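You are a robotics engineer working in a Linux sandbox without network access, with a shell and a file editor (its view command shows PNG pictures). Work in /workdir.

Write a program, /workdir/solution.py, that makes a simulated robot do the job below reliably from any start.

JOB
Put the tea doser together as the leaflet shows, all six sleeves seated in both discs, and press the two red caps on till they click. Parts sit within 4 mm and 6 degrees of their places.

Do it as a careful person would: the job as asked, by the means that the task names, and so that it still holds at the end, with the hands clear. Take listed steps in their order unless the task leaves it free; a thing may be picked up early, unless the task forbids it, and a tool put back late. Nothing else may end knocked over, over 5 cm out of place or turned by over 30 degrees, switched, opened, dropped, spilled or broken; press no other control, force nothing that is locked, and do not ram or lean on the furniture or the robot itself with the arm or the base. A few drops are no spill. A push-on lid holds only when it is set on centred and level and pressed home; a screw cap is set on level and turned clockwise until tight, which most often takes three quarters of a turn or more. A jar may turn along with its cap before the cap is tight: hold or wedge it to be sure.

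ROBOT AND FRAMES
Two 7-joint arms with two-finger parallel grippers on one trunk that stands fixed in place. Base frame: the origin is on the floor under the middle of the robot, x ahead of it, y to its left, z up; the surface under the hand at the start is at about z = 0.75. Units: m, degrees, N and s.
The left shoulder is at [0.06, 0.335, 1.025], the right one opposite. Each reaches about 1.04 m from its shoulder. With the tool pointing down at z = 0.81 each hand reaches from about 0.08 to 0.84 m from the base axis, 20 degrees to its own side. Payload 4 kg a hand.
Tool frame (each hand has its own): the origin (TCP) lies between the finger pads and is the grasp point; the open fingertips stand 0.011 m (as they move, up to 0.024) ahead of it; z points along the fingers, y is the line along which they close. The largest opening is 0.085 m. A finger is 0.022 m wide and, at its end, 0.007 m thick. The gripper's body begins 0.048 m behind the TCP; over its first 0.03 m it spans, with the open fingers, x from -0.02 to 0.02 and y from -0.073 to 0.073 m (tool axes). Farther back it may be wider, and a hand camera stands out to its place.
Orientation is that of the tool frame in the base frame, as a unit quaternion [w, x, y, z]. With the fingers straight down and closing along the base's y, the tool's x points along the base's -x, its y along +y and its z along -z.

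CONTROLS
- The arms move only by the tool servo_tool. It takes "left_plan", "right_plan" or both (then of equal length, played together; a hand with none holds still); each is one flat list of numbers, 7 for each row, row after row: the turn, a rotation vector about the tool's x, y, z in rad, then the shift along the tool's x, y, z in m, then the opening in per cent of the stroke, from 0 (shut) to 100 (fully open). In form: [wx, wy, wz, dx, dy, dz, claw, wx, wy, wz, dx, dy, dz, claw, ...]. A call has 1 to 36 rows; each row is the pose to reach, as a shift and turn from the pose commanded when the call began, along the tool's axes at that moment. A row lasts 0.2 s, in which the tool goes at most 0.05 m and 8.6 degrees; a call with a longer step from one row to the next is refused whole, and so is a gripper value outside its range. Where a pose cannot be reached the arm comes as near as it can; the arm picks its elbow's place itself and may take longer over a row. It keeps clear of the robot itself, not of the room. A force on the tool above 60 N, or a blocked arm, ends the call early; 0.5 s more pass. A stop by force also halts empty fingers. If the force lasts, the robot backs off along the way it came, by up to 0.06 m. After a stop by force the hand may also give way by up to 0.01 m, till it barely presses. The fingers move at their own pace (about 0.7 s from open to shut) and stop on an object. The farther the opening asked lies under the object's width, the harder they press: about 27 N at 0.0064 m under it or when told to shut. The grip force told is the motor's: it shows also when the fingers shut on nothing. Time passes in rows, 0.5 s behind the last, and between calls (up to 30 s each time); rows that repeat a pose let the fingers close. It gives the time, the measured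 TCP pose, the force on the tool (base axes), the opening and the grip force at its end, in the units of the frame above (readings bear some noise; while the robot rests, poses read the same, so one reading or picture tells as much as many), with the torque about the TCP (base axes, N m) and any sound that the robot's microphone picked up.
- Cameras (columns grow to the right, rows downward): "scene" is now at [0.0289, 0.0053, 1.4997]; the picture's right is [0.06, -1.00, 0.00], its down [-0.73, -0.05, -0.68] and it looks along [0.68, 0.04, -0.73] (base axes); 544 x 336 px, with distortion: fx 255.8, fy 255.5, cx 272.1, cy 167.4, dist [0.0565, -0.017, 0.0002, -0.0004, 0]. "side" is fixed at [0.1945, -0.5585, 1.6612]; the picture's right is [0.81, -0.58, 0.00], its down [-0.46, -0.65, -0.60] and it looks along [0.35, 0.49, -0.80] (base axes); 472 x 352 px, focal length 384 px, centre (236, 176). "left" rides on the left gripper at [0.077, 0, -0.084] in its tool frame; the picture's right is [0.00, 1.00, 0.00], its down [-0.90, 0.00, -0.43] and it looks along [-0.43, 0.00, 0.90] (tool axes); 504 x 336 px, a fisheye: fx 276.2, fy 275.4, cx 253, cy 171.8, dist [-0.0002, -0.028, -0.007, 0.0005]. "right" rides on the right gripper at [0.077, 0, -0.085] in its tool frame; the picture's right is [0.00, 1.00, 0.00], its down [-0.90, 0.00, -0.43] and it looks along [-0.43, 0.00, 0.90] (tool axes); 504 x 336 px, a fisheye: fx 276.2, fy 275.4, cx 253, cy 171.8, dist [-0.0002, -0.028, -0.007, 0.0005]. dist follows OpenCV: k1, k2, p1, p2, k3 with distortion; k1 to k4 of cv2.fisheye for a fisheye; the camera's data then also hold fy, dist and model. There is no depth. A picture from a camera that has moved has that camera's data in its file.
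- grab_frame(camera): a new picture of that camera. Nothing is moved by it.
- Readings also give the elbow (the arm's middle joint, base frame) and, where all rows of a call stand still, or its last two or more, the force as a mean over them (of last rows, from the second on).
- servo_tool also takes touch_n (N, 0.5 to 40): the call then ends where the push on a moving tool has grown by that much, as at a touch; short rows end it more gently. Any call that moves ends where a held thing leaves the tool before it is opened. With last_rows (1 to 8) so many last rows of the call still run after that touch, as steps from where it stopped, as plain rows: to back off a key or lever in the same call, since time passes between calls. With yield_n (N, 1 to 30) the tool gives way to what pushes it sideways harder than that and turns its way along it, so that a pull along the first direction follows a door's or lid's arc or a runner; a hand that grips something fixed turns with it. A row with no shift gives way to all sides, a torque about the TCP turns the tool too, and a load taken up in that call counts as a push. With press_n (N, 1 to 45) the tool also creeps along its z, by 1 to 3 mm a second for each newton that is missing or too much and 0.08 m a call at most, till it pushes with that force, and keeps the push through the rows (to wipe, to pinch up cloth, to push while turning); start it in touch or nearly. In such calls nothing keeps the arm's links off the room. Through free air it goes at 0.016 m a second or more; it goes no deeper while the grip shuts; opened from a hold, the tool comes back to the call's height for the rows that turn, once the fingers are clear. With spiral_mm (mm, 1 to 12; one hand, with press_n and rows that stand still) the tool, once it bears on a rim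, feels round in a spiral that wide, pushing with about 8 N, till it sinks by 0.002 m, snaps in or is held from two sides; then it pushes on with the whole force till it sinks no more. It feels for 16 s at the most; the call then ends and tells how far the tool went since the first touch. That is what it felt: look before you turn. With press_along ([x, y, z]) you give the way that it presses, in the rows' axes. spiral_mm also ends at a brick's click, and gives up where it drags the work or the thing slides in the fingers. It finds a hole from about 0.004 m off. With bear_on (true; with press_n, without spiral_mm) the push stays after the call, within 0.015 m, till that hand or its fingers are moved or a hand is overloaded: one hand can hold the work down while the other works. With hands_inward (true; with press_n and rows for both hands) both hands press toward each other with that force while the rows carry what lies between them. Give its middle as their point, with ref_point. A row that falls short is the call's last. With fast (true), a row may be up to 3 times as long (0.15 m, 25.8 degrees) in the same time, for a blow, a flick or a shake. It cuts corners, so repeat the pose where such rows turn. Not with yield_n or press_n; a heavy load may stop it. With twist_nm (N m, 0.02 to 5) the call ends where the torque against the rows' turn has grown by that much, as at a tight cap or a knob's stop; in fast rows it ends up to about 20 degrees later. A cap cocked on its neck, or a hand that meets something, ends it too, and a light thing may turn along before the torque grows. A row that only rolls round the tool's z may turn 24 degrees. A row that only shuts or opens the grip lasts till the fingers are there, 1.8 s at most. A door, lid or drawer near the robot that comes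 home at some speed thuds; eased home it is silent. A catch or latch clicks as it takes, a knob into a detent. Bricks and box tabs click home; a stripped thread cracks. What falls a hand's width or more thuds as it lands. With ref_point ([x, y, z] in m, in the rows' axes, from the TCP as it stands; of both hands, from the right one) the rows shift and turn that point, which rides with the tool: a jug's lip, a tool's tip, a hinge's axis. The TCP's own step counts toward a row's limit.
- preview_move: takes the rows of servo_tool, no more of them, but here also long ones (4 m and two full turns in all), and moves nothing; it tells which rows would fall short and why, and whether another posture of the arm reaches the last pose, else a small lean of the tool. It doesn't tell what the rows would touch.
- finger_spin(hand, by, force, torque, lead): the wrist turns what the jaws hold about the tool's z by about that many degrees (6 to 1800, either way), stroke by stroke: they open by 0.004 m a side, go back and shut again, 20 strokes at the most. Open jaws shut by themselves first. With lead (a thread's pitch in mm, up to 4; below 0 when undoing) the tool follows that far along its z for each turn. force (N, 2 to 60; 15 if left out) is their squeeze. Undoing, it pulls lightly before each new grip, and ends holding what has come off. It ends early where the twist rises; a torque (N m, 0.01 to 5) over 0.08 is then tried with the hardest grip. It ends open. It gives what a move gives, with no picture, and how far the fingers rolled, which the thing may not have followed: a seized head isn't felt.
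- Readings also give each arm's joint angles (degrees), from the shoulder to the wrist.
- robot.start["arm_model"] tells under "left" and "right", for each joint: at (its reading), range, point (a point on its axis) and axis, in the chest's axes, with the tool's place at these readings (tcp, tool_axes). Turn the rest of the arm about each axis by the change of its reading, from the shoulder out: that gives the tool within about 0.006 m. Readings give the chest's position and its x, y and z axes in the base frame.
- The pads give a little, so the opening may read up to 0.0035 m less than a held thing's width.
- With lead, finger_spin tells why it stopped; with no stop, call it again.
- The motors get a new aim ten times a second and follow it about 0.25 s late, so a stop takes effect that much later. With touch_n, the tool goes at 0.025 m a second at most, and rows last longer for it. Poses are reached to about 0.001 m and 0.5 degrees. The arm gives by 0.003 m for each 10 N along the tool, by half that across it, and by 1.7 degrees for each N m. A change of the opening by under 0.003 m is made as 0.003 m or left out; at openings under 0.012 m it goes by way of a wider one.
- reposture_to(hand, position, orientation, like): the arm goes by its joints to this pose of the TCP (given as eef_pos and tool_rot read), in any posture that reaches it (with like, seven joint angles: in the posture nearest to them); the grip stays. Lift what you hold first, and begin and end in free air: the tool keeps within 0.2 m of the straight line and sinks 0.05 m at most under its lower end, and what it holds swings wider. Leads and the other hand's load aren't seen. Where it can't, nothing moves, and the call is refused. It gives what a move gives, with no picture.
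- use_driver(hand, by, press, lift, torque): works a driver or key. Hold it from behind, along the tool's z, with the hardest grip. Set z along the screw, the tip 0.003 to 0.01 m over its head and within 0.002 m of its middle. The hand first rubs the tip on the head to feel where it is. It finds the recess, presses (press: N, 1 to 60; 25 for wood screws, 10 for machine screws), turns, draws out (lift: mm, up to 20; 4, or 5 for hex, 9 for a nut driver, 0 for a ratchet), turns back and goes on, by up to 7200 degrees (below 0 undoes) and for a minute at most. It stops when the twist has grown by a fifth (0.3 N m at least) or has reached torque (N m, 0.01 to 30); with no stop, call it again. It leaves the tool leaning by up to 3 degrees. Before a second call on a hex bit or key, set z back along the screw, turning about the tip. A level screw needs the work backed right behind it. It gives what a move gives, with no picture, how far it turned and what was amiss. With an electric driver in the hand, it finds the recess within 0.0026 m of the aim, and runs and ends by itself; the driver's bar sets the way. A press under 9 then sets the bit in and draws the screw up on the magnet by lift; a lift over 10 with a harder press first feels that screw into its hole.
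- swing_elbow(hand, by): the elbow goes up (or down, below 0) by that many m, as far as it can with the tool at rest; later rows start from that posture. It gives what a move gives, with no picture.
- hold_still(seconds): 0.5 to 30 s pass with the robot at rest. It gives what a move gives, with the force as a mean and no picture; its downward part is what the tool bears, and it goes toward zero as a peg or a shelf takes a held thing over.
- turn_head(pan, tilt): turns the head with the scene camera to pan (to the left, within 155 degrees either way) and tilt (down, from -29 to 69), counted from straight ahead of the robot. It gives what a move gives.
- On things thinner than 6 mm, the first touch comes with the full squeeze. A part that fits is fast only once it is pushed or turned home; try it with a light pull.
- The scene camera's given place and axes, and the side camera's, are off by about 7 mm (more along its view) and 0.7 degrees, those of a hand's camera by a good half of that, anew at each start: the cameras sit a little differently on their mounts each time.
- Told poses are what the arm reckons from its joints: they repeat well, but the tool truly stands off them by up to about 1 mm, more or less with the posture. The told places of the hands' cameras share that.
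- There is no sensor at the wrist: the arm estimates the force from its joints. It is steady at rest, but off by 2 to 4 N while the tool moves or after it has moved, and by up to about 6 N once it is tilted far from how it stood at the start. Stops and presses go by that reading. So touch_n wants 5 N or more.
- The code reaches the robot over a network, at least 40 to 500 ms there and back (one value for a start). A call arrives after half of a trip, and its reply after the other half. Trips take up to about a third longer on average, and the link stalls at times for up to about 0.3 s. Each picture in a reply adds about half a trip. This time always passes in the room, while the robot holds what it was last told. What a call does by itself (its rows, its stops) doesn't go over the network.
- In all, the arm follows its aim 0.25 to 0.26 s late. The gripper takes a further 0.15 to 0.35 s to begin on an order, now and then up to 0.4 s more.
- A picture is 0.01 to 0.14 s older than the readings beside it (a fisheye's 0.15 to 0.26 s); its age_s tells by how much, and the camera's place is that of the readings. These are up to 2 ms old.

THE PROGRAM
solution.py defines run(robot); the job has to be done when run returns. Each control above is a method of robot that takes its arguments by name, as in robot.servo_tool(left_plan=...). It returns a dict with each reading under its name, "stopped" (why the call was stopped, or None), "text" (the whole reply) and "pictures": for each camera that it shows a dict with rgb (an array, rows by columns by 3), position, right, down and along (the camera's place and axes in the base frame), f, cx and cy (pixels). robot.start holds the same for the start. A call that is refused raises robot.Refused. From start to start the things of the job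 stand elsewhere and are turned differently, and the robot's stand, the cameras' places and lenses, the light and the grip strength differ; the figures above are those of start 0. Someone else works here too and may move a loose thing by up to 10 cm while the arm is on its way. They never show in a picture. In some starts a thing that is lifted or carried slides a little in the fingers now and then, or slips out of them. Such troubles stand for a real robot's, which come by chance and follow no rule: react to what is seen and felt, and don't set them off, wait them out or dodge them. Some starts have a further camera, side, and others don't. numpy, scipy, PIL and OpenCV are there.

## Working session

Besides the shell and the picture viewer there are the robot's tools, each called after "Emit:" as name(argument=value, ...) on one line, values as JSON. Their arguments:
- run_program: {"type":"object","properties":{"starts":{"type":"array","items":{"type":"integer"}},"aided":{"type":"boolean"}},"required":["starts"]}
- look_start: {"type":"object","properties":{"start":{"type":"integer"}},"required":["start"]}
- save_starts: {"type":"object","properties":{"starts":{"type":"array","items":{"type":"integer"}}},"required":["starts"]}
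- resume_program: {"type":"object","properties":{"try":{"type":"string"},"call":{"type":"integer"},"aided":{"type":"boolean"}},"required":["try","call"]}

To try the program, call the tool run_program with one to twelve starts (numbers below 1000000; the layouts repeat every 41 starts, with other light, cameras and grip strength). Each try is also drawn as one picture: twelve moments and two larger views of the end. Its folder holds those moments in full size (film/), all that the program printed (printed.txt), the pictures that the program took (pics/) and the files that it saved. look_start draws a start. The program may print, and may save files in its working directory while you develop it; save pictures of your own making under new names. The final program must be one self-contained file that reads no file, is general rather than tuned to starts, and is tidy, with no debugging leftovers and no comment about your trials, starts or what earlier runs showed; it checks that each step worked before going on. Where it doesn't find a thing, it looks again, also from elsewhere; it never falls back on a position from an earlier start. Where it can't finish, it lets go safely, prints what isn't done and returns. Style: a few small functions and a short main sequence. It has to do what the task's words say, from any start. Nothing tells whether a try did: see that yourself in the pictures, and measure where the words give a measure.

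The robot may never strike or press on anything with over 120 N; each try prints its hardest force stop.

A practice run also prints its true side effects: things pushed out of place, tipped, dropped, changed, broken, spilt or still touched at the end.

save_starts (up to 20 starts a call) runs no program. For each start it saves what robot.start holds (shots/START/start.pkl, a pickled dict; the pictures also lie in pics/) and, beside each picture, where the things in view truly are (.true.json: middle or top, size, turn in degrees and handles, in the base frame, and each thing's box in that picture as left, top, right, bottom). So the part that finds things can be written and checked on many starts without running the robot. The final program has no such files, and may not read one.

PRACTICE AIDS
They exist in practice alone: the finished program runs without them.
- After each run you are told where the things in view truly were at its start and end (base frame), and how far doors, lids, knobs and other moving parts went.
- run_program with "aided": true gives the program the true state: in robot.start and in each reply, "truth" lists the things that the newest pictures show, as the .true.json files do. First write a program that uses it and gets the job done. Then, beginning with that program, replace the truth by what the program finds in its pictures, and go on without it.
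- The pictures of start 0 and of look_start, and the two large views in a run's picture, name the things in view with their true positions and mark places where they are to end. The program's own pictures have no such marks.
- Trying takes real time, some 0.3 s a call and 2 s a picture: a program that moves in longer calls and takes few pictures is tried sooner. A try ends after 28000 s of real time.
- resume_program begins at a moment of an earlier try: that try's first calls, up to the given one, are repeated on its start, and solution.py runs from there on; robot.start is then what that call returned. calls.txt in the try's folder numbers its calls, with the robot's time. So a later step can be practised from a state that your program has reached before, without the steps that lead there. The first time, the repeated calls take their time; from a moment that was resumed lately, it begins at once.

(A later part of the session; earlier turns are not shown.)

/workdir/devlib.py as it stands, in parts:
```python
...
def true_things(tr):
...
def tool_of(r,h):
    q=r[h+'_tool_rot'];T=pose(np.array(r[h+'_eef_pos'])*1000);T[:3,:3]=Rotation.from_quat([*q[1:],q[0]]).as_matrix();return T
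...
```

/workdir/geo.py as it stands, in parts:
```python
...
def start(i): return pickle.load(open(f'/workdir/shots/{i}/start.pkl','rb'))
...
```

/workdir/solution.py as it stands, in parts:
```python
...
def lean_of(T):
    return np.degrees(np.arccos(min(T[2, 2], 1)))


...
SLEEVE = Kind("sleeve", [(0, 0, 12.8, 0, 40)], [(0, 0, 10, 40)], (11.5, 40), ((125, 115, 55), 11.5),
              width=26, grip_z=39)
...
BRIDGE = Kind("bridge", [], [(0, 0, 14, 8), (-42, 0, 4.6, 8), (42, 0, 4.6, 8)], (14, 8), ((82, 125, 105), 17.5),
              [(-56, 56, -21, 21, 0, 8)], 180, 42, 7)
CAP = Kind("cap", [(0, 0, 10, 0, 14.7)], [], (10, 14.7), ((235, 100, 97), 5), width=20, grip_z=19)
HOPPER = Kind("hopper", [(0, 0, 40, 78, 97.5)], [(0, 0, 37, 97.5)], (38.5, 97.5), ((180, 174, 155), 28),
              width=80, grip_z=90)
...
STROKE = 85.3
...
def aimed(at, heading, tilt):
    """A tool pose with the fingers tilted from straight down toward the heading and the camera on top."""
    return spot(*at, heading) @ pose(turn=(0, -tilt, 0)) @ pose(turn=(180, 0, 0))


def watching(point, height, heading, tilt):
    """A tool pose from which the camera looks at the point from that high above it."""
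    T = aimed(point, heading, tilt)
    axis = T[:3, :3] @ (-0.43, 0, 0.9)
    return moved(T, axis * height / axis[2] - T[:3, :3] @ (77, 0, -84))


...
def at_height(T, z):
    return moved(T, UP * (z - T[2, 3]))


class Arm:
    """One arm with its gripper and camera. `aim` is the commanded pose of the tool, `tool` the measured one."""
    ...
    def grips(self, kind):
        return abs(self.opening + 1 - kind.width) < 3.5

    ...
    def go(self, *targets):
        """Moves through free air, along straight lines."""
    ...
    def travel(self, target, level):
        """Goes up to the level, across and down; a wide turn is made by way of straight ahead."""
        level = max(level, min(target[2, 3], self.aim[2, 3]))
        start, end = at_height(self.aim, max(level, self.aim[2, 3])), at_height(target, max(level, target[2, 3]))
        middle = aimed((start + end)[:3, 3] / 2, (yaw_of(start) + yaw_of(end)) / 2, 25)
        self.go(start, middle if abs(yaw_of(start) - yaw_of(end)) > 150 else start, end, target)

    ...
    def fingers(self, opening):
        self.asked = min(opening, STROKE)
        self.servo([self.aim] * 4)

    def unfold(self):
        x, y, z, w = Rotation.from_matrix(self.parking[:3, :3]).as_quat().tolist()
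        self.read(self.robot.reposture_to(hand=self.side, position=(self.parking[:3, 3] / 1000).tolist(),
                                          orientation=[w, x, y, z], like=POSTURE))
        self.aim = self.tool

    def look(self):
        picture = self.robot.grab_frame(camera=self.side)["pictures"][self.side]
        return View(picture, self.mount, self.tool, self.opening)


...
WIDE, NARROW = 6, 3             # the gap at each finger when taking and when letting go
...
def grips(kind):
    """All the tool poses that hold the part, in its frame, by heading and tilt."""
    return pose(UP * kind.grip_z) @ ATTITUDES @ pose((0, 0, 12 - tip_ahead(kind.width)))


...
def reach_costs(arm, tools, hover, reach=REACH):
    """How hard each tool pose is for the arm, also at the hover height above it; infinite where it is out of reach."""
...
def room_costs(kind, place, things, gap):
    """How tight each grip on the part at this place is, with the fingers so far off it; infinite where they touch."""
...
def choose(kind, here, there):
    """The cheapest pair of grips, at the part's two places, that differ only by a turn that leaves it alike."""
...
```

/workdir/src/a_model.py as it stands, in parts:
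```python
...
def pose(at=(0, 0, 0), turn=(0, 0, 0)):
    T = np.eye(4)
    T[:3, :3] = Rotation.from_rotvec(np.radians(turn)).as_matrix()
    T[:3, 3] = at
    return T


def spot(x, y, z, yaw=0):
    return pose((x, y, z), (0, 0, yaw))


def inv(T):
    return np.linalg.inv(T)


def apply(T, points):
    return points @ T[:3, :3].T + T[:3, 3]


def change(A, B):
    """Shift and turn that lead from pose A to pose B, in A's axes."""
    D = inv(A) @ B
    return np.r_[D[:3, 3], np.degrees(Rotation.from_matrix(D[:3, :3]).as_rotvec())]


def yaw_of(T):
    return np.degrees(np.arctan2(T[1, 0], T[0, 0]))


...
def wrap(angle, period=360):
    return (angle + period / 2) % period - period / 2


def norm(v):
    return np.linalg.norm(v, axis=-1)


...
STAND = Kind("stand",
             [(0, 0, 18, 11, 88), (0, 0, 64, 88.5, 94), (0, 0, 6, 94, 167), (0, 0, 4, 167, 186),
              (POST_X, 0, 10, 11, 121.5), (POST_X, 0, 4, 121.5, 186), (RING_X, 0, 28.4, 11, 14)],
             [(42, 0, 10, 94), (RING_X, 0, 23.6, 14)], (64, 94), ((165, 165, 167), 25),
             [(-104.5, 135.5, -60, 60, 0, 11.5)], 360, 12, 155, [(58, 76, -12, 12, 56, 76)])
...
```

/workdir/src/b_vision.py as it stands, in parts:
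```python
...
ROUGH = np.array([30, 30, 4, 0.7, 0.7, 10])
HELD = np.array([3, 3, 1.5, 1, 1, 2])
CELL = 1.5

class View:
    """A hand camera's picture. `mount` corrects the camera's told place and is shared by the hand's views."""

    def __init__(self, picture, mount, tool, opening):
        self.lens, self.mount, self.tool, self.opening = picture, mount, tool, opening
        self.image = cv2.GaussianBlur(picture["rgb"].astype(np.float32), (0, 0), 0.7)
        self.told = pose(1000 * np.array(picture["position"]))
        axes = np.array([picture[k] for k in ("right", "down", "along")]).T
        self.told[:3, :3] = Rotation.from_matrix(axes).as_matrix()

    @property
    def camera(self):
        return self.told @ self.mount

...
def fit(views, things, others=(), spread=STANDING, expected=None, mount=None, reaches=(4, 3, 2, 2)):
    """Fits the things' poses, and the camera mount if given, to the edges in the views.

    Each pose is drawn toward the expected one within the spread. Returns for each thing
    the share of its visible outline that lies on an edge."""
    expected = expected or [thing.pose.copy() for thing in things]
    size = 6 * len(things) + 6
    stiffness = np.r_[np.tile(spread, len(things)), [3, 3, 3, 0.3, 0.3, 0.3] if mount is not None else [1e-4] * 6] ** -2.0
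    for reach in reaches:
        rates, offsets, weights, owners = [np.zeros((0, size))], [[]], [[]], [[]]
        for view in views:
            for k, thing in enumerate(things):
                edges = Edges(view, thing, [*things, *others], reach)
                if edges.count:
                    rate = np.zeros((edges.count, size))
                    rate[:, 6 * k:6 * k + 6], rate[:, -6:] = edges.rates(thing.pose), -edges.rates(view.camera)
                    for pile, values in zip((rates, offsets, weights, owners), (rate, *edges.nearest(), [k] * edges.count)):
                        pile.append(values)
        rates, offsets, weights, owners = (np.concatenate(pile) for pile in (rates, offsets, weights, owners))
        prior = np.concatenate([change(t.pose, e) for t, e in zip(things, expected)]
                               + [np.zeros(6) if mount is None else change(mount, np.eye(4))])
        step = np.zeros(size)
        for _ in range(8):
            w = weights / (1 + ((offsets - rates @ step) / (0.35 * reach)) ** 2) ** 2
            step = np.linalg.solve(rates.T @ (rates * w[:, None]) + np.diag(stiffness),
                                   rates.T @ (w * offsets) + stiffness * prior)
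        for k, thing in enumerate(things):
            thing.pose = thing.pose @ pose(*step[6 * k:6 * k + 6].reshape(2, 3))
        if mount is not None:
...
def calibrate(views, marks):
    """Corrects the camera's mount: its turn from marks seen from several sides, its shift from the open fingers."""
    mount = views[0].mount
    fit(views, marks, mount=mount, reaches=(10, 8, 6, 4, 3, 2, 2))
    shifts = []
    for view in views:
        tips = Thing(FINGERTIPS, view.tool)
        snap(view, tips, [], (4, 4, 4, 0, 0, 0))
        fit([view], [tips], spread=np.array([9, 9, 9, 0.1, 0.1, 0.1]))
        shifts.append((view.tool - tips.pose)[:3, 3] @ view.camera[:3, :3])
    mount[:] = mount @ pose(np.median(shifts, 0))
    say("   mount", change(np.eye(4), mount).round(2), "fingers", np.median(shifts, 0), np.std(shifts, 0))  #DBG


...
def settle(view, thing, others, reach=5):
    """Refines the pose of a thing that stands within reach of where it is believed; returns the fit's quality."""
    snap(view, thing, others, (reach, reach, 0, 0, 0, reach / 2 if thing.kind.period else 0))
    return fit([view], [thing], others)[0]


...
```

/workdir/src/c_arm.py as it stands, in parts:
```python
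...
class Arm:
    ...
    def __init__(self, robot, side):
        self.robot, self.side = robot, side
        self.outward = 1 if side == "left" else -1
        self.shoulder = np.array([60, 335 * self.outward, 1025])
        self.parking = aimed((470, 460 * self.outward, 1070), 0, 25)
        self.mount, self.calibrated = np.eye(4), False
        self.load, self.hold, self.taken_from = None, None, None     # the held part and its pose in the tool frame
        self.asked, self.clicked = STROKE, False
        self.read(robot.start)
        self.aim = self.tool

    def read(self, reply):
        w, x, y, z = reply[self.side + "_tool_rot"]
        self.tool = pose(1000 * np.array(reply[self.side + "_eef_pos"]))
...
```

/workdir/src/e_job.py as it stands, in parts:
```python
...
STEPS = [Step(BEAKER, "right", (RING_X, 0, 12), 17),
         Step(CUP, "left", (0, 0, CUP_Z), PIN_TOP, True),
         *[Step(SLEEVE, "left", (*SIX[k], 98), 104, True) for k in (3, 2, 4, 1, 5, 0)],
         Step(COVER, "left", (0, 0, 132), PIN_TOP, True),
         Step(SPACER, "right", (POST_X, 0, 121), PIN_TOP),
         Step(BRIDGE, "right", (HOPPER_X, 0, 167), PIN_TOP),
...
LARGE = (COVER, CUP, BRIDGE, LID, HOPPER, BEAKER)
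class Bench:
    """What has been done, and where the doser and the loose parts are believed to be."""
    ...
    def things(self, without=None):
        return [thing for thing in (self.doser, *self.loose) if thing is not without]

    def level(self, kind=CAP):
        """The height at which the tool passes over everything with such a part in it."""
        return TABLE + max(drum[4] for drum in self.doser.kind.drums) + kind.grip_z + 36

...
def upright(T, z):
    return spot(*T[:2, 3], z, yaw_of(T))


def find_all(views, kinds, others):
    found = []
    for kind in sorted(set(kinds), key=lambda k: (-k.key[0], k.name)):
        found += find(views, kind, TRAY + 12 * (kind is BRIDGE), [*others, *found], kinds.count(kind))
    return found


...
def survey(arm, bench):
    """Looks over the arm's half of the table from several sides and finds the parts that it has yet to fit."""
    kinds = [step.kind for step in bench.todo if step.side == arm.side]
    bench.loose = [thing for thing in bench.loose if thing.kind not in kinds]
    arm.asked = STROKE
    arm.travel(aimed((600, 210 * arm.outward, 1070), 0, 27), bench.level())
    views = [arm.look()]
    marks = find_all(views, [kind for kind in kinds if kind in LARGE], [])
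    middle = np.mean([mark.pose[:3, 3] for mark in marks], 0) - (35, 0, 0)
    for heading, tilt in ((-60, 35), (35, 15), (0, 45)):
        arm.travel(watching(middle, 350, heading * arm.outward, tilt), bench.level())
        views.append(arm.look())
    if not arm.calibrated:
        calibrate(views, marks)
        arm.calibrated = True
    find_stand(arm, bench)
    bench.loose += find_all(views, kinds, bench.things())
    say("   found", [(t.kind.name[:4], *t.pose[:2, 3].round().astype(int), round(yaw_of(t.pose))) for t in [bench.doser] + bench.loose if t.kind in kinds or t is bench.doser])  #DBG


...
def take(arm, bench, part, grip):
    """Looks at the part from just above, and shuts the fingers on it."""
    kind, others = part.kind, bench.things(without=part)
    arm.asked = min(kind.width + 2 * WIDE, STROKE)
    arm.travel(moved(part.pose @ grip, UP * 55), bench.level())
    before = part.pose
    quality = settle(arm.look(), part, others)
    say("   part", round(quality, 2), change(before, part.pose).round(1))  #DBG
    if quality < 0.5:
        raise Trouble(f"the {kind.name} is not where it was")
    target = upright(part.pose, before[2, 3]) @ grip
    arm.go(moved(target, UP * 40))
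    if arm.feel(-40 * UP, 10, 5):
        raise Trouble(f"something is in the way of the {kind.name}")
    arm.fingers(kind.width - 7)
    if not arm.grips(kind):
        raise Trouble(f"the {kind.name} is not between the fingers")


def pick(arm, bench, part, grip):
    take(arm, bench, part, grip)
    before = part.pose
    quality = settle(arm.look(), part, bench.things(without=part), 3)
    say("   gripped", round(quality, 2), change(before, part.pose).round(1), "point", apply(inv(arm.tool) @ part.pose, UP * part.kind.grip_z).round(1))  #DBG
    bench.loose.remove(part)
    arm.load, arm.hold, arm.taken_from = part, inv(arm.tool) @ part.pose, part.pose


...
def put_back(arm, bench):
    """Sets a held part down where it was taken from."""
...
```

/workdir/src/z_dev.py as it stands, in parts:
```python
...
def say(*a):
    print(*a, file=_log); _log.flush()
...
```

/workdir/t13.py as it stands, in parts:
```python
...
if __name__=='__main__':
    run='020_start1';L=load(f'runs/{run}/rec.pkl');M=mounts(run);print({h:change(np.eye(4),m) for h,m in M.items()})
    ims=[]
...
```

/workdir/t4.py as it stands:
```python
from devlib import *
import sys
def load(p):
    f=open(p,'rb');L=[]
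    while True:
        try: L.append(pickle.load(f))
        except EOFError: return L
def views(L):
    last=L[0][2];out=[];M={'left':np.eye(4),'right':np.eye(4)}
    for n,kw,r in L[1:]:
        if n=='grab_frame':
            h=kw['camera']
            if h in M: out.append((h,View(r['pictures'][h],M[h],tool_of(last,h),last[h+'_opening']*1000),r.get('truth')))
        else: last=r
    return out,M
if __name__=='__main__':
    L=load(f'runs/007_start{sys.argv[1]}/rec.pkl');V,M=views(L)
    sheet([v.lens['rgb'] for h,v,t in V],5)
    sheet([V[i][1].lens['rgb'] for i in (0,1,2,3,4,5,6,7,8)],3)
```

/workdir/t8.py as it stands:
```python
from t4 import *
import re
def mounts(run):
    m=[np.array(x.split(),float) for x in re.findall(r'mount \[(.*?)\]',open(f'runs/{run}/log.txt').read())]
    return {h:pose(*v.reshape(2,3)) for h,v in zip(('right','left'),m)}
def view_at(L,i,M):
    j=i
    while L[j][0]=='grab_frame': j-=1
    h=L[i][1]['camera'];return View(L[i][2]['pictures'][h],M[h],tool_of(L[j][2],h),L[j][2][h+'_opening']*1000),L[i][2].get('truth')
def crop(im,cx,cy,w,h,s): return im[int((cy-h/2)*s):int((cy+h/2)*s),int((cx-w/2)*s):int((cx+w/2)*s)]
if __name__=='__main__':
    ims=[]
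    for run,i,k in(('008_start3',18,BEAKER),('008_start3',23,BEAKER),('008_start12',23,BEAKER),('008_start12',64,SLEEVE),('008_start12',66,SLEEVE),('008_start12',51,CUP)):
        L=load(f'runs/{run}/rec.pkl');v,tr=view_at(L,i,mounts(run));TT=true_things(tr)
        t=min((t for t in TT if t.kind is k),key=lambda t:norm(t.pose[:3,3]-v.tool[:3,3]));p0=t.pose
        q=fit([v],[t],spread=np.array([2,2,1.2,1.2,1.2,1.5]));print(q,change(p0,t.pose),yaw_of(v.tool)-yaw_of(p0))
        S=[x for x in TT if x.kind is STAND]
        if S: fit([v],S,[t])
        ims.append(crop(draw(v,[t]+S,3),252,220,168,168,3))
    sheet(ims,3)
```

View /workdir/tmp/a.png

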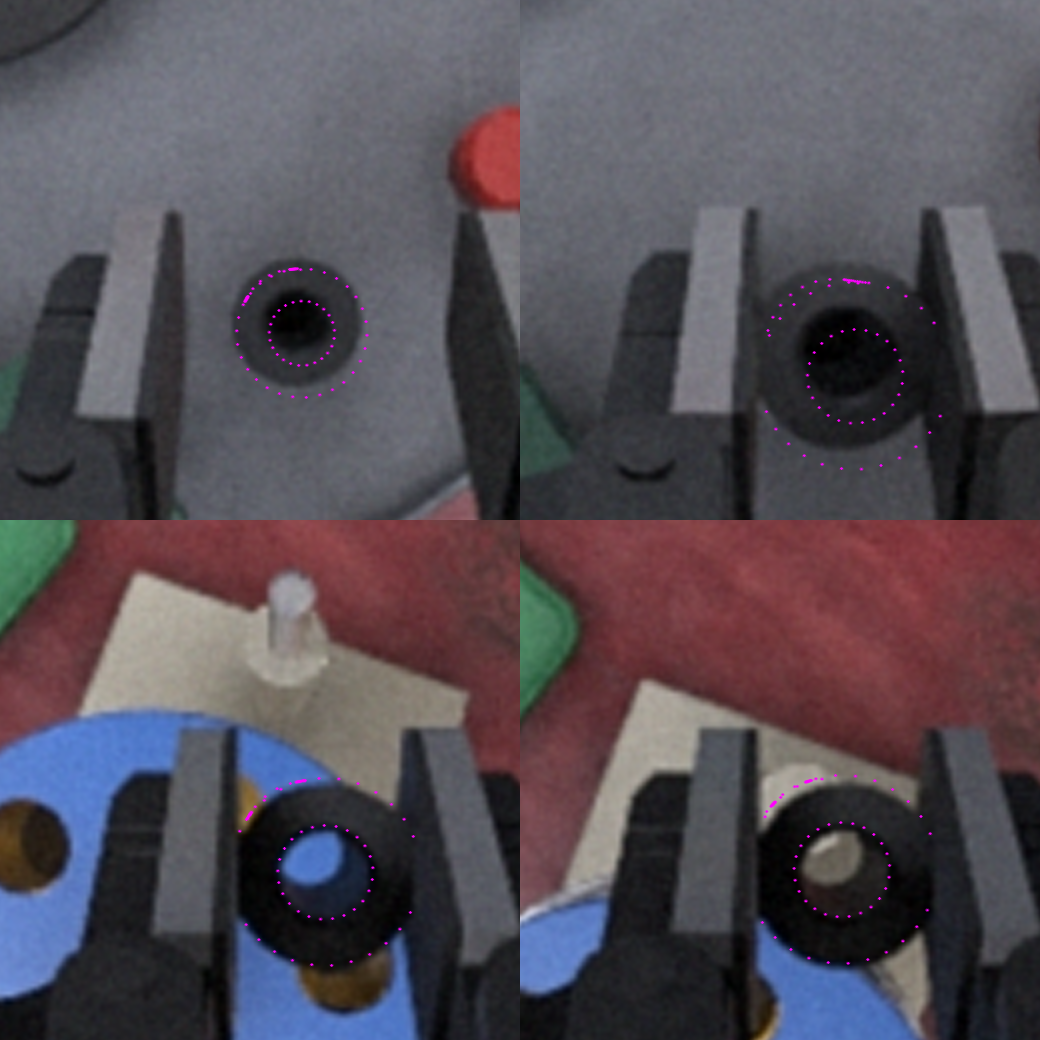

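```bash
cd /workdir && cat > t14.py <<'EOF'
from t8 import *
for run in ('020_start1','020_start5','020_start8','013_start12'):
    L=load(f'runs/{run}/rec.pkl');M=mounts(run)
    for h in ('right','left'):
        V=[view_at(L,i,M)[0] for i in range(1,len(L)) if L[i][0]=='grab_frame' and L[i][1]['camera']==h]
        A=np.vstack([np.c_[v.tool[:3,:3],np.eye(3)] for v in V]);b=np.concatenate([v.told[:3,3]-v.tool[:3,3] for v in V])
        x=np.linalg.lstsq(A,b,rcond=None)[0];x0=np.linalg.lstsq(A[:,:3],b,rcond=None)[0]
        rel=[inv(v.tool)@v.told for v in V];rot=np.array([change(rel[0],r)[3:] for r in rel])
        print(run,h,len(V),'c',x[:3],'e',x[3:],'res',(A@x-b).std().round(2),'res0',(A[:,:3]@x0-b).std().round(2),'rot sd',rot.std(0))
        print('     calibrated cam in tool',np.mean([change(np.eye(4),r@M[h]) for r in rel[:4]],0), 'told', change(np.eye(4),rel[0])[3:])
EOF
python t14.py
```

```text
020_start1 right 60 c [ 76.99  -0.01 -84.83] e [ 0.39 -2.15 -0.24] res 0.18 res0 0.68 rot sd [0.07 0.05 0.05]
     calibrated cam in tool [ 75.31  -6.48 -83.38 -19.93 -19.86  88.24] told [-20.08 -20.02  88.26]
020_start1 left 52 c [ 76.85  -0.09 -84.54] e [-1.04  0.25 -0.52] res 0.2 res0 0.37 rot sd [0.06 0.06 0.05]
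     calibrated cam in tool [ 84.06  -2.3  -91.83 -19.79 -19.86  88.13] told [-19.99 -20.    88.19]
020_start5 right 49 c [ 76.83  -0.09 -84.72] e [ 1.21 -1.54 -0.08] res 0.17 res0 0.47 rot sd [0.05 0.05 0.05]
     calibrated cam in tool [ 77.6    3.06 -82.1  -20.12 -20.13  88.55] told [-19.93 -19.87  88.46]
020_start5 left 57 c [ 76.61  -0.09 -84.08] e [-0.85 -0.17 -0.25] res 0.19 res0 0.29 rot sd [0.06 0.05 0.04]
     calibrated cam in tool [ 80.27  -1.69 -93.58 -20.33 -19.94  88.36] told [-19.88 -19.95  88.44]
020_start8 right 42 c [ 76.78   0.01 -84.59] e [-0.14  2.18  0.05] res 0.16 res0 0.66 rot sd [0.1  0.05 0.05]
     calibrated cam in tool [ 77.32  -1.46 -80.16 -20.02 -20.08  88.88] told [-19.93 -19.75  88.45]
020_start8 left 52 c [ 76.88   0.01 -84.68] e [ 0.9  -0.37 -0.26] res 0.18 res0 0.36 rot sd [0.05 0.09 0.05]
     calibrated cam in tool [ 72.09   3.79 -81.36 -20.21 -20.17  88.05] told [-19.91 -19.76  88.44]
013_start12 right 43 c [ 76.8    0.01 -84.51] e [-1.56  1.27  0.16] res 0.17 res0 0.61 rot sd [0.05 0.04 0.05]
     calibrated cam in tool [ 75.97  -3.26 -87.92 -20.25 -20.27  88.32] told [-19.99 -19.9   88.35]
013_start12 left 68 c [ 76.8    0.06 -84.43] e [0.9  0.42 0.02] res 0.19 res0 0.34 rot sd [0.05 0.04 0.04]
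     calibrated cam in tool [ 81.15  -1.68 -86.14 -19.68 -20.06  87.74] told [-19.94 -19.95  88.38]
```

```bash
cd /workdir; cat > t15.py <<'EOF'
from t8 import *
import sys
for d in sorted(sum((glob.glob(f'runs/{a}*') for a in sys.argv[1:]),[])):
    L=load(d+'/rec.pkl');ref=None;last={}
    for i,(n,kw,r) in enumerate(L):
        if n!='grab_frame':
            cur=r
            if ref and cur[ref[0]+'_grasp_force']<5: ref=None
            continue
        h=kw['camera']
        if cur[h+'_grasp_force']<5 or not r.get('truth'): continue
        T=tool_of(cur,h);t=min(r['truth'],key=lambda t:norm(np.array(t['centre'])*1000-apply(T,np.array([0,0,25.]))) if t['name']!='doser stand' else 999)
        if ref: t=min((x for x in r['truth'] if x['name']==ref[1]),key=lambda t:norm(np.array(t['centre'])*1000-T[:3,3]),default=t)
        H=spot(*T[:3,3],yaw_of(T));v=np.r_[apply(inv(H),np.array(t['centre'])*1000),wrap(t['yaw']-yaw_of(T)),t['tilt']]
        if ref is None: ref=(h,t['name'],v);continue
        dv=v-ref[2];dv[3]=wrap(dv[3])
        if norm(dv[:3])>2.3 or abs(dv[3])>2 or dv[4]>1.5: print(d,i,t['name'],dv.round(1))
EOF
python t15.py 013 018 020
```

```text
runs/018_start2 56 catch beaker [ 0.1 -0.4 -0.3  2.7  0. ]
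runs/018_start2 58 catch beaker [ 0.2 -0.2  0.3  2.7  0. ]
runs/018_start2 61 catch beaker [ 0.5 -0.2 -0.2  2.2  0. ]
runs/018_start2 217 cover disc [-0.6 -0.4 -0.4  3.6  0. ]
runs/018_start2 219 cover disc [-0.2 -0.1 -0.   3.6  0. ]
runs/018_start2 267 retaining cap [-0.5 -0.2 -0.6 -8.2  1. ]
runs/018_start2 269 retaining cap [-0.7 -0.4 -0.1 -8.1  1. ]
runs/020_start0 242 hopper bridge [ 2.2 -0.1  1.   0.1  0. ]
runs/020_start0 262 retaining cap [-0.3  0.2  1.   0.1  2. ]
runs/020_start4 215 spacer [-0.1  1.   0.3  0.6  2. ]
runs/020_start4 255 retaining cap [-0.4  0.   1.2  3.7 11. ]
runs/020_start6 85 dosing sleeve [-1.1 -2.1 -0.7 -1.3  1. ]
runs/020_start7 76 dosing sleeve [-2.3  0.4 -1.6 -1.1  1. ]
runs/020_start7 109 dosing sleeve [-0.2 -0.5 -0.1 -4.4  0. ]
runs/020_start7 111 dosing sleeve [ 0.2 -0.6 -0.7 -4.3  0. ]
runs/020_start7 114 dosing sleeve [ 0.4 -0.5 -0.8 -4.2  0. ]
runs/020_start7 133 dosing sleeve [ 0.9 -0.4 -0.   0.6  2. ]
```

```bash
cd /workdir && python - <<'EOF'
def sub(path, old, new, count=1):
    s=open(path).read()
    assert old in s, (path, old)
    open(path,'w').write(s.replace(old,new,count))
sub('src/b_vision.py','''"""A hand camera's picture. `mount` corrects the camera's told place and is shared by the hand's views."""''','''"""A hand camera's picture. `mount` is the camera's pose in the tool frame, shared by the hand's views."""''')
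sub('src/b_vision.py','''        self.told = pose(1000 * np.array(picture["position"]))
        axes = np.array([picture[k] for k in ("right", "down", "along")]).T
        self.told[:3, :3] = Rotation.from_matrix(axes).as_matrix()
''','')
sub('src/b_vision.py','return self.told @ self.mount','return self.tool @ self.mount')
sub('src/b_vision.py','''class View:''','''def camera_pose(picture):
    axes = Rotation.from_matrix(np.transpose([picture[k] for k in ("right", "down", "along")]))
    return pose(1000 * np.array(picture["position"]), np.degrees(axes.as_rotvec()))


class View:''')
sub('src/b_vision.py','''    size = 6 * len(things) + 6
''','''    size, told = 6 * len(things) + 6, np.copy(mount)
''')
sub('src/b_vision.py','change(mount, np.eye(4))])','change(mount, told)])')
sub('src/b_vision.py','[3, 3, 3, 0.3, 0.3, 0.3] if','[4, 4, 5, 0.4, 0.4, 0.4] if')
sub('src/b_vision.py','say("   mount", change(np.eye(4), mount).round(2),','say("   mount", change(np.eye(4), mount).round(3).tolist(),')
sub('src/c_arm.py','''        self.mount, self.calibrated = np.eye(4), False
''','')
sub('src/c_arm.py','''        self.aim = self.tool

    def read''','''        self.aim = self.tool
        self.mount, self.calibrated = inv(self.tool) @ camera_pose(robot.start["pictures"][side]), False

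    def read''')
EOF
cat t4.py | head -30
```

```text
from devlib import *
import sys
def load(p):
    f=open(p,'rb');L=[]
    while True:
        try: L.append(pickle.load(f))
        except EOFError: return L
def views(L):
    last=L[0][2];out=[];M={'left':np.eye(4),'right':np.eye(4)}
    for n,kw,r in L[1:]:
        if n=='grab_frame':
            h=kw['camera']
            if h in M: out.append((h,View(r['pictures'][h],M[h],tool_of(last,h),last[h+'_opening']*1000),r.get('truth')))
        else: last=r
    return out,M
if __name__=='__main__':
    L=load(f'runs/007_start{sys.argv[1]}/rec.pkl');V,M=views(L)
    sheet([v.lens['rgb'] for h,v,t in V],5)
    sheet([V[i][1].lens['rgb'] for i in (0,1,2,3,4,5,6,7,8)],3)
```

```bash
cd /workdir && cat > t16.py <<'EOF'
from t4 import *
from multiprocessing import Pool
import re
say=lambda *a:None
import devlib; devlib.say=say
def pics(L):
    last=L[0][2];M={h:inv(tool_of(last,h))@camera_pose(last['pictures'][h]) for h in('left','right')};out={}
    for i,(n,kw,r) in enumerate(L):
        if n=='grab_frame':
            h=kw['camera'];out[i]=(h,View(r['pictures'][h],M[h],tool_of(last,h),last[h+'_opening']*1000),r.get('truth'))
        else: last=r
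    return out,M
def job(d):
    L=load(d+'/rec.pkl');P,M=pics(L);log=open(d+'/log.txt').read();out=[]
    for h in('right','left'):
        V=[p for p in P.values() if p[0]==h][:4];m0=M[h].copy()
        kinds=[s.kind for s in STEPS if s.side==h and s.kind in LARGE]
        marks=find_all([V[0][1]],kinds,[]);calibrate([p[1] for p in V],marks)
        errs=[];pts=[]
        for i in map(int,re.findall(r'\[pic (\d+) \]\n(?: +TRUTH.*\n)*   (?:part|gripped)',log)):
            if P[i][0]!=h: continue
            v=P[i][1];TT=true_things(P[i][2]);t=min(TT,key=lambda t:norm(t.pose[:2,3]-v.tool[:2,3]));p0=t.pose
            if t.kind is STAND: continue
            q=settle(v,t,TT,3);e=(t.pose-p0)[:3,3];errs.append(np.r_[e[:2],e@spot(0,0,0,yaw_of(v.tool))[:3,:2]])
        errs=np.array(errs)
        out.append(f'{d} {h:5} dm {change(m0,M[h])} base-frame err {np.median(errs[:,:2],0)} heading-frame {np.median(errs[:,2:],0)} sd {errs[:,:2].std(0)}')
    return '\n'.join(out)
if __name__=='__main__':
    with Pool(8) as p: print('\n'.join(p.map(job,sorted(glob.glob(f'runs/{sys.argv[1]}*')))))
EOF
nproc; python t16.py 020
```

```text
2
runs/020_start0 right dm [ 2.32  1.37  2.81 -0.13 -0.1  -0.57] base-frame err [0.37 1.33] heading-frame [0.51 1.22] sd [0.56 0.37]
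runs/020_start0 left  dm [-2.72 -2.43  3.72  0.   -0.08  0.1 ] base-frame err [0.57 0.02] heading-frame [0.62 0.04] sd [0.34 0.31]
runs/020_start1 right dm [-3.95 -0.04  1.72 -0.06  0.03  0.09] base-frame err [0.38 0.2 ] heading-frame [0.42 0.15] sd [0.24 0.29]
runs/020_start1 left  dm [-2.14 -2.44 -9.65  0.1  -0.09 -0.09] base-frame err [0.57 0.47] heading-frame [0.74 0.08] sd [0.21 0.37]
runs/020_start3 right dm [ 1.27 -0.91  4.52  0.12  0.17  0.06] base-frame err [-0.38 -0.28] heading-frame [-0.17 -0.33] sd [0.3  0.36]
runs/020_start3 left  dm [-1.46  1.1   2.75 -0.65 -0.09  0.29] base-frame err [ 0.68 -0.67] heading-frame [ 0.71 -0.57] sd [0.35 0.41]
runs/020_start4 right dm [-0.19 -0.83  0.79 -0.11  0.23  0.18] base-frame err [ 1.37 -1.04] heading-frame [ 1.45 -1.13] sd [0.41 0.59]
runs/020_start4 left  dm [ 2.22 -2.64 -2.89 -0.66  0.04 -0.04] base-frame err [ 0.66 -0.52] heading-frame [ 0.8  -0.03] sd [0.4  0.29]
runs/020_start5 right dm [ 4.47 -3.35  1.33 -0.14  0.08  0.16] base-frame err [-0.02 -0.35] heading-frame [ 0.17 -0.26] sd [0.42 0.34]
runs/020_start5 left  dm [ -2.11   1.52 -10.08  -0.12   0.59   0.08] base-frame err [-0.23  0.21] heading-frame [-0.08  0.2 ] sd [0.43 0.4 ]
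runs/020_start6 right dm [-0.4   0.74  4.33 -0.23  0.14  0.17] base-frame err [-0.05 -0.47] heading-frame [ 0.33 -0.37] sd [0.46 0.51]
runs/020_start6 left  dm [ 0.78 -2.78 -0.88 -0.64  0.2   0.15] base-frame err [ 0.58 -0.27] heading-frame [ 0.57 -0.1 ] sd [0.57 0.41]
runs/020_start7 right dm [ 1.79  0.01  3.54 -0.01 -0.23 -0.05] base-frame err [0.48 0.04] heading-frame [0.52 0.16] sd [0.35 0.34]
runs/020_start7 left  dm [-4.45  1.43 -2.98  0.19 -0.07 -0.19] base-frame err [ 0.42 -0.38] heading-frame [ 0.38 -0.41] sd [0.53 0.47]
runs/020_start8 right dm [-3.66 -2.32  4.02  0.09 -0.15  0.21] base-frame err [ 0.24 -0.04] heading-frame [ 0.21 -0.06] sd [0.34 0.32]
runs/020_start8 left  dm [ 4.15  2.15  4.37 -0.13  0.2  -0.34] base-frame err [ 0.58 -0.36] heading-frame [ 0.69 -0.22] sd [0.34 0.4 ]
```

```bash
cd /workdir && for d in runs/018* runs/020*; do echo $d $(stat -c %y $d/solution.py | cut -c12-19) $(ls -tr $d/pics | head -1 | xargs -I{} stat -c %y $d/pics/{} | cut -c12-19) $(stat -c %y $d/film.png | cut -c12-19); done; du -sh runs; df -h . | tail -1; cat runs/020*/log.txt | awk '/^STEP/{n=$2} /^   down/{gsub(/[\[\]]/," ");h=$5} /SEATED/{a[n]=a[n]" "h; q[n]=q[n]" "($3+0>0?$3:$4)} END{for(k in a) print k, a[k]; for(k in q) print k,q[k]}'
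```

```text
runs/018_start2 02:57:11 00:00:00 00:00:00
runs/020_start0 03:15:36 00:00:00 00:00:00
runs/020_start1 03:16:12 00:00:00 00:00:00
runs/020_start3 03:16:04 00:00:00 00:00:00
runs/020_start4 03:15:34 00:00:00 00:00:00
runs/020_start5 03:15:36 00:00:00 00:00:00
runs/020_start6 03:16:10 00:00:00 00:00:00
runs/020_start7 03:15:36 00:00:00 00:00:00
runs/020_start8 03:16:13 00:00:00 00:00:00
1.2G	runs
/dev/vda        252G  2.6G   79G   4% /
spacer  -1.5 -0.5 -2.4 -1.7 -1.5 -2.6 -1.3 -1.
cap  -0.3 -2.1 -0.1 -0.6 -0.8 -0.9 -0.1 1.4 0.1 -0.1 -0.8 -0.6 0.4 -0.2 0.1 0.
hopper  0.9 1.3 1.4 2.1 0.9 0.8 1.9 1.3
lid  -1.2 -1.2 -1.3 -0.1 -0.9 -1.8 -0.7 -1.
beaker  -0.3 -0.6 0. 1.7 -0.5 -0.7 0.2 -0.1
bridge  -0.4 -0.5 -0.7 1.2 -1. -1.3 0.1 -0.3
cup  -0.2 -0.6 -0.4 0.3 -0.8 -0.1 -0.3 -0.6
cover  -0.6 -0.5 -0.4 -0.3 -1.3 0.1 -0.6 -0.9
sleeve  1.3 1.1 1.8 0.3 2.2 -1.1 1.2 0.3 0.6 0.6 0.6 0.8 -0.9 1. 1.2 2.4 0.8 1.7 0.5 1.8 1.6 2.1 2.4 1.6 1. 0.9 -0.5 0.6 -1. -1.1 0.7 1.5 1.9 0.8 0.7 0.6 1.8 -1.8 1.7 -0.1 0.2 0.1 0.2 0.3 1.5 0.6 1.2 1.
spacer  0.93 0.93 0.9 0.87 0.85 0.76 0.76 0.93
cap  0.93 0.89 1.0 0.85 0.92 0.85 0.75 0.75 0.94 0.94 0.87 0.87 1.0 0.91 0.82 0.95
hopper  0.82 0.78 0.74 0.83 0.81 0.81 0.79 0.79
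lid  0.77 0.66 0.67 0.73 0.72 0.68 0.62 0.75
beaker  0.99 0.92 0.87 0.99 0.96 0.95 0.94 0.87
bridge  0.9 0.9 0.89 0.79 0.89 0.8 0.85 0.84
cup  0.76 0.68 0.72 0.74 0.72 0.83 0.76 0.79
cover  0.87 0.83 0.83 0.82 0.81 0.84 0.89 0.81
sleeve  0.81 0.87 0.91 0.87 0.9 0.9 0.85 0.9 0.96 0.97 0.86 0.9 0.92 0.91 0.94 0.95 0.88 0.85 0.96 0.97 0.9 0.83 0.82 0.97 0.82 0.86 0.91 0.95 0.97 0.99 0.88 0.74 0.89 0.9 0.88 0.94 0.92 0.83 0.97 0.96 0.99 0.96 0.91 0.82 0.85 0.83 0.9 0.9
```

```bash
cd /workdir && python - <<'EOF'
def sub(path, old, new, count=1):
    s=open(path).read()
    assert old in s, (path, old)
    open(path,'w').write(s.replace(old,new,count))
sub('src/b_vision.py','HELD = np.array([3, 3, 1.5, 1, 1, 2])','HELD = np.array([2, 2, 0.3, 0.3, 0.3, 2])')
sub('src/e_job.py','''    bench.loose.remove(part)
    arm.load, arm.hold, arm.taken_from = part, inv(arm.tool) @ part.pose, part.pose''','''    bench.loose.remove(part)
    arm.taken_from = upright(part.pose, before[2, 3])
    arm.load, arm.hold = part, inv(arm.tool) @ arm.taken_from''')
sub('src/e_job.py','''    target = upright(part.pose, before[2, 3]) @ grip
''','''    part.pose = upright(part.pose, before[2, 3])
    target = part.pose @ grip
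''')
sub('src/e_job.py','''    arm.asked = STROKE
    arm.travel(aimed((600''','''    arm.go(at_height(arm.aim, max(bench.level(), arm.aim[2, 3])))
    arm.asked = STROKE
    arm.travel(aimed((600''')
EOF
cat > exp_move.py <<'EOF'

def run(robot):
    """experiment: see what the disturbances do to one kind of part"""
    yaw = round([t for t in robot.start['truth'] if t['name']=='doser stand'][0]['yaw'])
    kind, lift = {11:(HOPPER,0),169:(BRIDGE,0),-162:(BRIDGE,0),-156:(CAP,0),-173:(SLEEVE,1),-4:(HOPPER,1)}[yaw]
    step = next(s for s in STEPS if s.kind is kind)
    arm = Arm(robot, step.side); bench = Bench()
    Arm(robot, 'left' if step.side=='right' else 'right').unfold()
    arm.unfold(); survey(arm, bench)
    for k in range(16):
        parts = [t for t in bench.loose if t.kind is kind]; part = parts[k % len(parts)]
        costs = room_costs(kind, part.pose, bench.things(without=part), WIDE) + reach_costs(arm, part.pose @ grips(kind), bench.level(kind))
        grip = choose(kind, costs, costs)[0]
        say("STEP", k, kind.name)
        try:
            if lift:
                pick(arm, bench, part, grip)
                arm.travel(aimed((560, 40*arm.outward, 1040), -20*arm.outward, 180-lean_of(grip)), bench.level(kind))
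                arm.look()
                put_back(arm, bench); bench.loose.append(part); part.pose = arm.taken_from
            else:
                take(arm, bench, part, grip); arm.fingers(kind.width+12)
                arm.travel(aimed((560, 40*arm.outward, 1040), 0, 25), bench.level(kind))
        except Trouble as t:
            say("TROUBLE", t); arm.look()
            arm.go(at_height(arm.aim, 1040)); arm.look()
            arm.travel(watching(part.pose[:3,3], 300, 0, 30), 1000); arm.look()
            break
    arm.travel(arm.parking, 1050)
EOF
cat src/[a-y]_*.py exp_move.py src/z_dev.py > solution.py; python -m py_compile solution.py
```

```text
(no output)
```

Emit:
run_program(starts=[0,1,12,7,2], aided=true)

```text
start 0: the program ran to its end; ended at 328 s after 126 calls; force stops 0; side effects: none; picture: runs/021_start0/film.png
truly, at the start (base frame, m): doser stand middle [0.656, 0.027, 0.844], turned 11.0 degrees; cup disc middle [0.615, 0.24, 0.769], turned -79.0 degrees; cover disc middle [0.626, 0.394, 0.768], turned -79.0 degrees; dosing sleeve middle [0.526, 0.447, 0.774], turned -94.0 degrees; dosing sleeve middle [0.522, 0.398, 0.774], turned -94.0 degrees; dosing sleeve middle [0.519, 0.349, 0.774], turned -94.0 degrees; dosing sleeve middle [0.515, 0.3, 0.774], turned -94.0 degrees; dosing sleeve middle [0.512, 0.251, 0.774], turned -94.0 degrees; dosing sleeve middle [0.509, 0.202, 0.774], turned -94.0 degrees; spacer middle [0.566, -0.284, 0.777], turned -93.0 degrees; hopper bridge middle [0.57, -0.191, 0.77], turned -93.0 degrees; hopper middle [0.681, -0.174, 0.803], turned -93.0 degrees; hopper lid middle [0.676, -0.284, 0.768], turned -93.0 degrees; catch beaker middle [0.671, -0.381, 0.778], turned -93.0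 degrees; retaining cap middle [0.563, -0.334, 0.762], turned -93.0 degrees; retaining cap middle [0.561, -0.384, 0.762], turned -93.0 degrees
truly, at the end (base frame, m): doser stand middle [0.656, 0.027, 0.844], turned 11.0 degrees; cup disc middle [0.615, 0.24, 0.769], turned -79.0 degrees; cover disc middle [0.626, 0.394, 0.768], turned -79.0 degrees; dosing sleeve middle [0.526, 0.447, 0.774], turned -94.0 degrees; dosing sleeve middle [0.522, 0.398, 0.774], turned -94.0 degrees; dosing sleeve middle [0.519, 0.349, 0.774], turned -94.0 degrees; dosing sleeve middle [0.515, 0.3, 0.774], turned -94.0 degrees; dosing sleeve middle [0.512, 0.251, 0.774], turned -94.0 degrees; dosing sleeve middle [0.509, 0.202, 0.774], turned -94.0 degrees; spacer middle [0.566, -0.284, 0.777], turned -93.0 degrees; hopper bridge middle [0.57, -0.191, 0.77], turned -93.0 degrees; hopper middle [0.681, -0.173, 0.803], turned -91.0 degrees; hopper lid middle [0.676, -0.284, 0.768], turned -93.0 degrees; catch beaker middle [0.671, -0.381, 0.778], turned -93.0 degrees; retaining cap middle [0.563, -0.334, 0.762], turned -93.0 degrees; retaining cap middle [0.561, -0.384, 0.762], turned -93.0 degrees

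start 1: the program ran to its end; ended at 357 s after 126 calls; force stops 0; side effects: none; picture: runs/021_start1/film.png
truly, at the start (base frame, m): doser stand middle [0.601, 0.131, 0.844], turned -162.0 degrees; cup disc middle [0.629, 0.323, 0.769], turned -75.0 degrees; cover disc middle [0.629, 0.477, 0.768], turned -75.0 degrees; dosing sleeve middle [0.525, 0.522, 0.774], turned -90.0 degrees; dosing sleeve middle [0.525, 0.473, 0.774], turned -90.0 degrees; dosing sleeve middle [0.525, 0.424, 0.774], turned -90.0 degrees; dosing sleeve middle [0.525, 0.375, 0.774], turned -90.0 degrees; dosing sleeve middle [0.525, 0.326, 0.774], turned -90.0 degrees; dosing sleeve middle [0.525, 0.277, 0.774], turned -90.0 degrees; spacer middle [0.521, -0.227, 0.777], turned -96.0 degrees; hopper bridge middle [0.53, -0.134, 0.77], turned -96.0 degrees; hopper middle [0.642, -0.122, 0.803], turned -96.0 degrees; hopper lid middle [0.631, -0.231, 0.768], turned -96.0 degrees; catch beaker middle [0.622, -0.329, 0.778], turned -96.0 degrees; retaining cap middle [0.516, -0.276, 0.762], turned -96.0 degrees; retaining cap middle [0.511, -0.326, 0.762], turned -96.0 degrees
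truly, at the end (base frame, m): doser stand middle [0.601, 0.131, 0.844], turned -162.0 degrees; cup disc middle [0.629, 0.323, 0.769], turned -75.0 degrees; cover disc middle [0.629, 0.477, 0.768], turned -75.0 degrees; dosing sleeve middle [0.525, 0.522, 0.774], turned -90.0 degrees; dosing sleeve middle [0.525, 0.473, 0.774], turned -90.0 degrees; dosing sleeve middle [0.525, 0.424, 0.774], turned -90.0 degrees; dosing sleeve middle [0.525, 0.375, 0.774], turned -90.0 degrees; dosing sleeve middle [0.525, 0.326, 0.774], turned -90.0 degrees; dosing sleeve middle [0.525, 0.277, 0.774], turned -90.0 degrees; spacer middle [0.521, -0.227, 0.777], turned -96.0 degrees; hopper bridge middle [0.533, -0.135, 0.77], turned -97.0 degrees; hopper middle [0.642, -0.122, 0.803], turned -96.0 degrees; hopper lid middle [0.631, -0.231, 0.768], turned -96.0 degrees; catch beaker middle [0.622, -0.329, 0.778], turned -96.0 degrees; retaining cap middle [0.516, -0.276, 0.762], turned -96.0 degrees; retaining cap middle [0.511, -0.326, 0.762], turned -96.0 degrees

start 12: the program ran to its end; ended at 359 s after 126 calls; force stops 0; side effects: none; picture: runs/021_start12/film.png
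truly, at the start (base frame, m): doser stand middle [0.608, 0.064, 0.844], turned 169.0 degrees; cup disc middle [0.616, 0.268, 0.769], turned -72.0 degrees; cover disc middle [0.607, 0.422, 0.768], turned -72.0 degrees; dosing sleeve middle [0.501, 0.462, 0.774], turned -87.0 degrees; dosing sleeve middle [0.504, 0.413, 0.774], turned -87.0 degrees; dosing sleeve middle [0.506, 0.364, 0.774], turned -87.0 degrees; dosing sleeve middle [0.509, 0.315, 0.774], turned -87.0 degrees; dosing sleeve middle [0.512, 0.266, 0.774], turned -87.0 degrees; dosing sleeve middle [0.515, 0.217, 0.774], turned -87.0 degrees; spacer middle [0.53, -0.285, 0.777], turned -89.0 degrees; hopper bridge middle [0.529, -0.192, 0.77], turned -89.0 degrees; hopper middle [0.638, -0.167, 0.803], turned -89.0 degrees; hopper lid middle [0.64, -0.277, 0.768], turned -89.0 degrees; catch beaker middle [0.641, -0.375, 0.778], turned -89.0 degrees; retaining cap middle [0.531, -0.335, 0.762], turned -89.0 degrees; retaining cap middle [0.531, -0.385, 0.762], turned -89.0 degrees
truly, at the end (base frame, m): doser stand middle [0.608, 0.064, 0.844], turned 169.0 degrees; cup disc middle [0.616, 0.268, 0.769], turned -72.0 degrees; cover disc middle [0.607, 0.422, 0.768], turned -72.0 degrees; dosing sleeve middle [0.501, 0.462, 0.774], turned -87.0 degrees; dosing sleeve middle [0.504, 0.413, 0.774], turned -87.0 degrees; dosing sleeve middle [0.506, 0.364, 0.774], turned -87.0 degrees; dosing sleeve middle [0.509, 0.315, 0.774], turned -87.0 degrees; dosing sleeve middle [0.512, 0.266, 0.774], turned -87.0 degrees; dosing sleeve middle [0.515, 0.217, 0.774], turned -87.0 degrees; spacer middle [0.53, -0.285, 0.777], turned -89.0 degrees; hopper bridge middle [0.53, -0.192, 0.77], turned -90.0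 degrees; hopper middle [0.639, -0.167, 0.803], turned -89.0 degrees; hopper lid middle [0.64, -0.277, 0.768], turned -89.0 degrees; catch beaker middle [0.641, -0.375, 0.778], turned -89.0 degrees; retaining cap middle [0.531, -0.335, 0.762], turned -89.0 degrees; retaining cap middle [0.531, -0.385, 0.762], turned -89.0 degrees

start 7: the program ran to its end; ended at 452 s after 190 calls; force stops 0; side effects: none; picture: runs/021_start7/film.png
truly, at the start (base frame, m): doser stand middle [0.688, -0.011, 0.844], turned -173.0 degrees; cup disc middle [0.714, 0.208, 0.769], turned -73.0 degrees; cover disc middle [0.708, 0.362, 0.768], turned -73.0 degrees; dosing sleeve middle [0.602, 0.403, 0.774], turned -88.0 degrees; dosing sleeve middle [0.604, 0.354, 0.774], turned -88.0 degrees; dosing sleeve middle [0.606, 0.305, 0.774], turned -88.0 degrees; dosing sleeve middle [0.608, 0.256, 0.774], turned -88.0 degrees; dosing sleeve middle [0.61, 0.208, 0.774], turned -88.0 degrees; dosing sleeve middle [0.612, 0.159, 0.774], turned -88.0 degrees; spacer middle [0.63, -0.307, 0.777], turned -98.0 degrees; hopper bridge middle [0.643, -0.214, 0.77], turned -98.0 degrees; hopper middle [0.755, -0.206, 0.803], turned -98.0 degrees; hopper lid middle [0.74, -0.315, 0.768], turned -98.0 degrees; catch beaker middle [0.727, -0.412, 0.778], turned -98.0 degrees; retaining cap middle [0.624, -0.356, 0.762], turned -98.0 degrees; retaining cap middle [0.617, -0.406, 0.762], turned -98.0 degrees
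truly, at the end (base frame, m): doser stand middle [0.688, -0.011, 0.844], turned -173.0 degrees; cup disc middle [0.714, 0.208, 0.769], turned -73.0 degrees; cover disc middle [0.708, 0.362, 0.768], turned -73.0 degrees; dosing sleeve middle [0.603, 0.404, 0.774], turned -83.0 degrees; dosing sleeve middle [0.605, 0.356, 0.774], turned -104.0 degrees; dosing sleeve middle [0.605, 0.308, 0.774], turned -91.0 degrees; dosing sleeve middle [0.608, 0.257, 0.774], turned -89.0 degrees; dosing sleeve middle [0.613, 0.21, 0.774], turned -93.0 degrees; dosing sleeve middle [0.611, 0.158, 0.774], turned -92.0 degrees; spacer middle [0.63, -0.307, 0.777], turned -98.0 degrees; hopper bridge middle [0.643, -0.214, 0.77], turned -98.0 degrees; hopper middle [0.755, -0.206, 0.803], turned -98.0 degrees; hopper lid middle [0.74, -0.315, 0.768], turned -98.0 degrees; catch beaker middle [0.727, -0.412, 0.778], turned -98.0 degrees; retaining cap middle [0.624, -0.356, 0.762], turned -98.0 degrees; retaining cap middle [0.617, -0.406, 0.762], turned -98.0 degrees

start 2: the program ran to its end; ended at 344 s after 153 calls; force stops 0; side effects: none; picture: runs/021_start2/film.png
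truly, at the start (base frame, m): doser stand middle [0.774, 0.057, 0.844], turned -4.0 degrees; cup disc middle [0.713, 0.242, 0.769], turned -73.0 degrees; cover disc middle [0.707, 0.396, 0.768], turned -73.0 degrees; dosing sleeve middle [0.601, 0.437, 0.774], turned -88.0 degrees; dosing sleeve middle [0.603, 0.388, 0.774], turned -88.0 degrees; dosing sleeve middle [0.605, 0.339, 0.774], turned -88.0 degrees; dosing sleeve middle [0.607, 0.29, 0.774], turned -88.0 degrees; dosing sleeve middle [0.609, 0.241, 0.774], turned -88.0 degrees; dosing sleeve middle [0.61, 0.193, 0.774], turned -88.0 degrees; spacer middle [0.644, -0.319, 0.777], turned -98.0 degrees; hopper bridge middle [0.657, -0.227, 0.77], turned -98.0 degrees; hopper middle [0.77, -0.221, 0.803], turned -98.0 degrees; hopper lid middle [0.754, -0.329, 0.768], turned -98.0 degrees; catch beaker middle [0.739, -0.426, 0.778], turned -98.0 degrees; retaining cap middle [0.637, -0.369, 0.762], turned -98.0 degrees; retaining cap middle [0.629, -0.418, 0.762], turned -98.0 degrees
truly, at the end (base frame, m): doser stand middle [0.774, 0.057, 0.844], turned -4.0 degrees; cup disc middle [0.713, 0.242, 0.769], turned -73.0 degrees; cover disc middle [0.707, 0.396, 0.768], turned -73.0 degrees; dosing sleeve middle [0.601, 0.437, 0.774], turned -88.0 degrees; dosing sleeve middle [0.603, 0.388, 0.774], turned -88.0 degrees; dosing sleeve middle [0.605, 0.339, 0.774], turned -88.0 degrees; dosing sleeve middle [0.607, 0.29, 0.774], turned -88.0 degrees; dosing sleeve middle [0.609, 0.241, 0.774], turned -88.0 degrees; dosing sleeve middle [0.61, 0.193, 0.774], turned -88.0 degrees; spacer middle [0.644, -0.319, 0.777], turned -99.0 degrees; hopper bridge middle [0.658, -0.227, 0.77], turned -99.0 degrees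; hopper middle [0.743, -0.245, 0.79], turned -61.0 degrees; hopper lid middle [0.754, -0.329, 0.768], turned -98.0 degrees; catch beaker middle [0.74, -0.426, 0.778], turned -98.0 degrees; retaining cap middle [0.637, -0.368, 0.762], turned -98.0 degrees; retaining cap middle [0.63, -0.418, 0.762], turned -99.0 degrees
```

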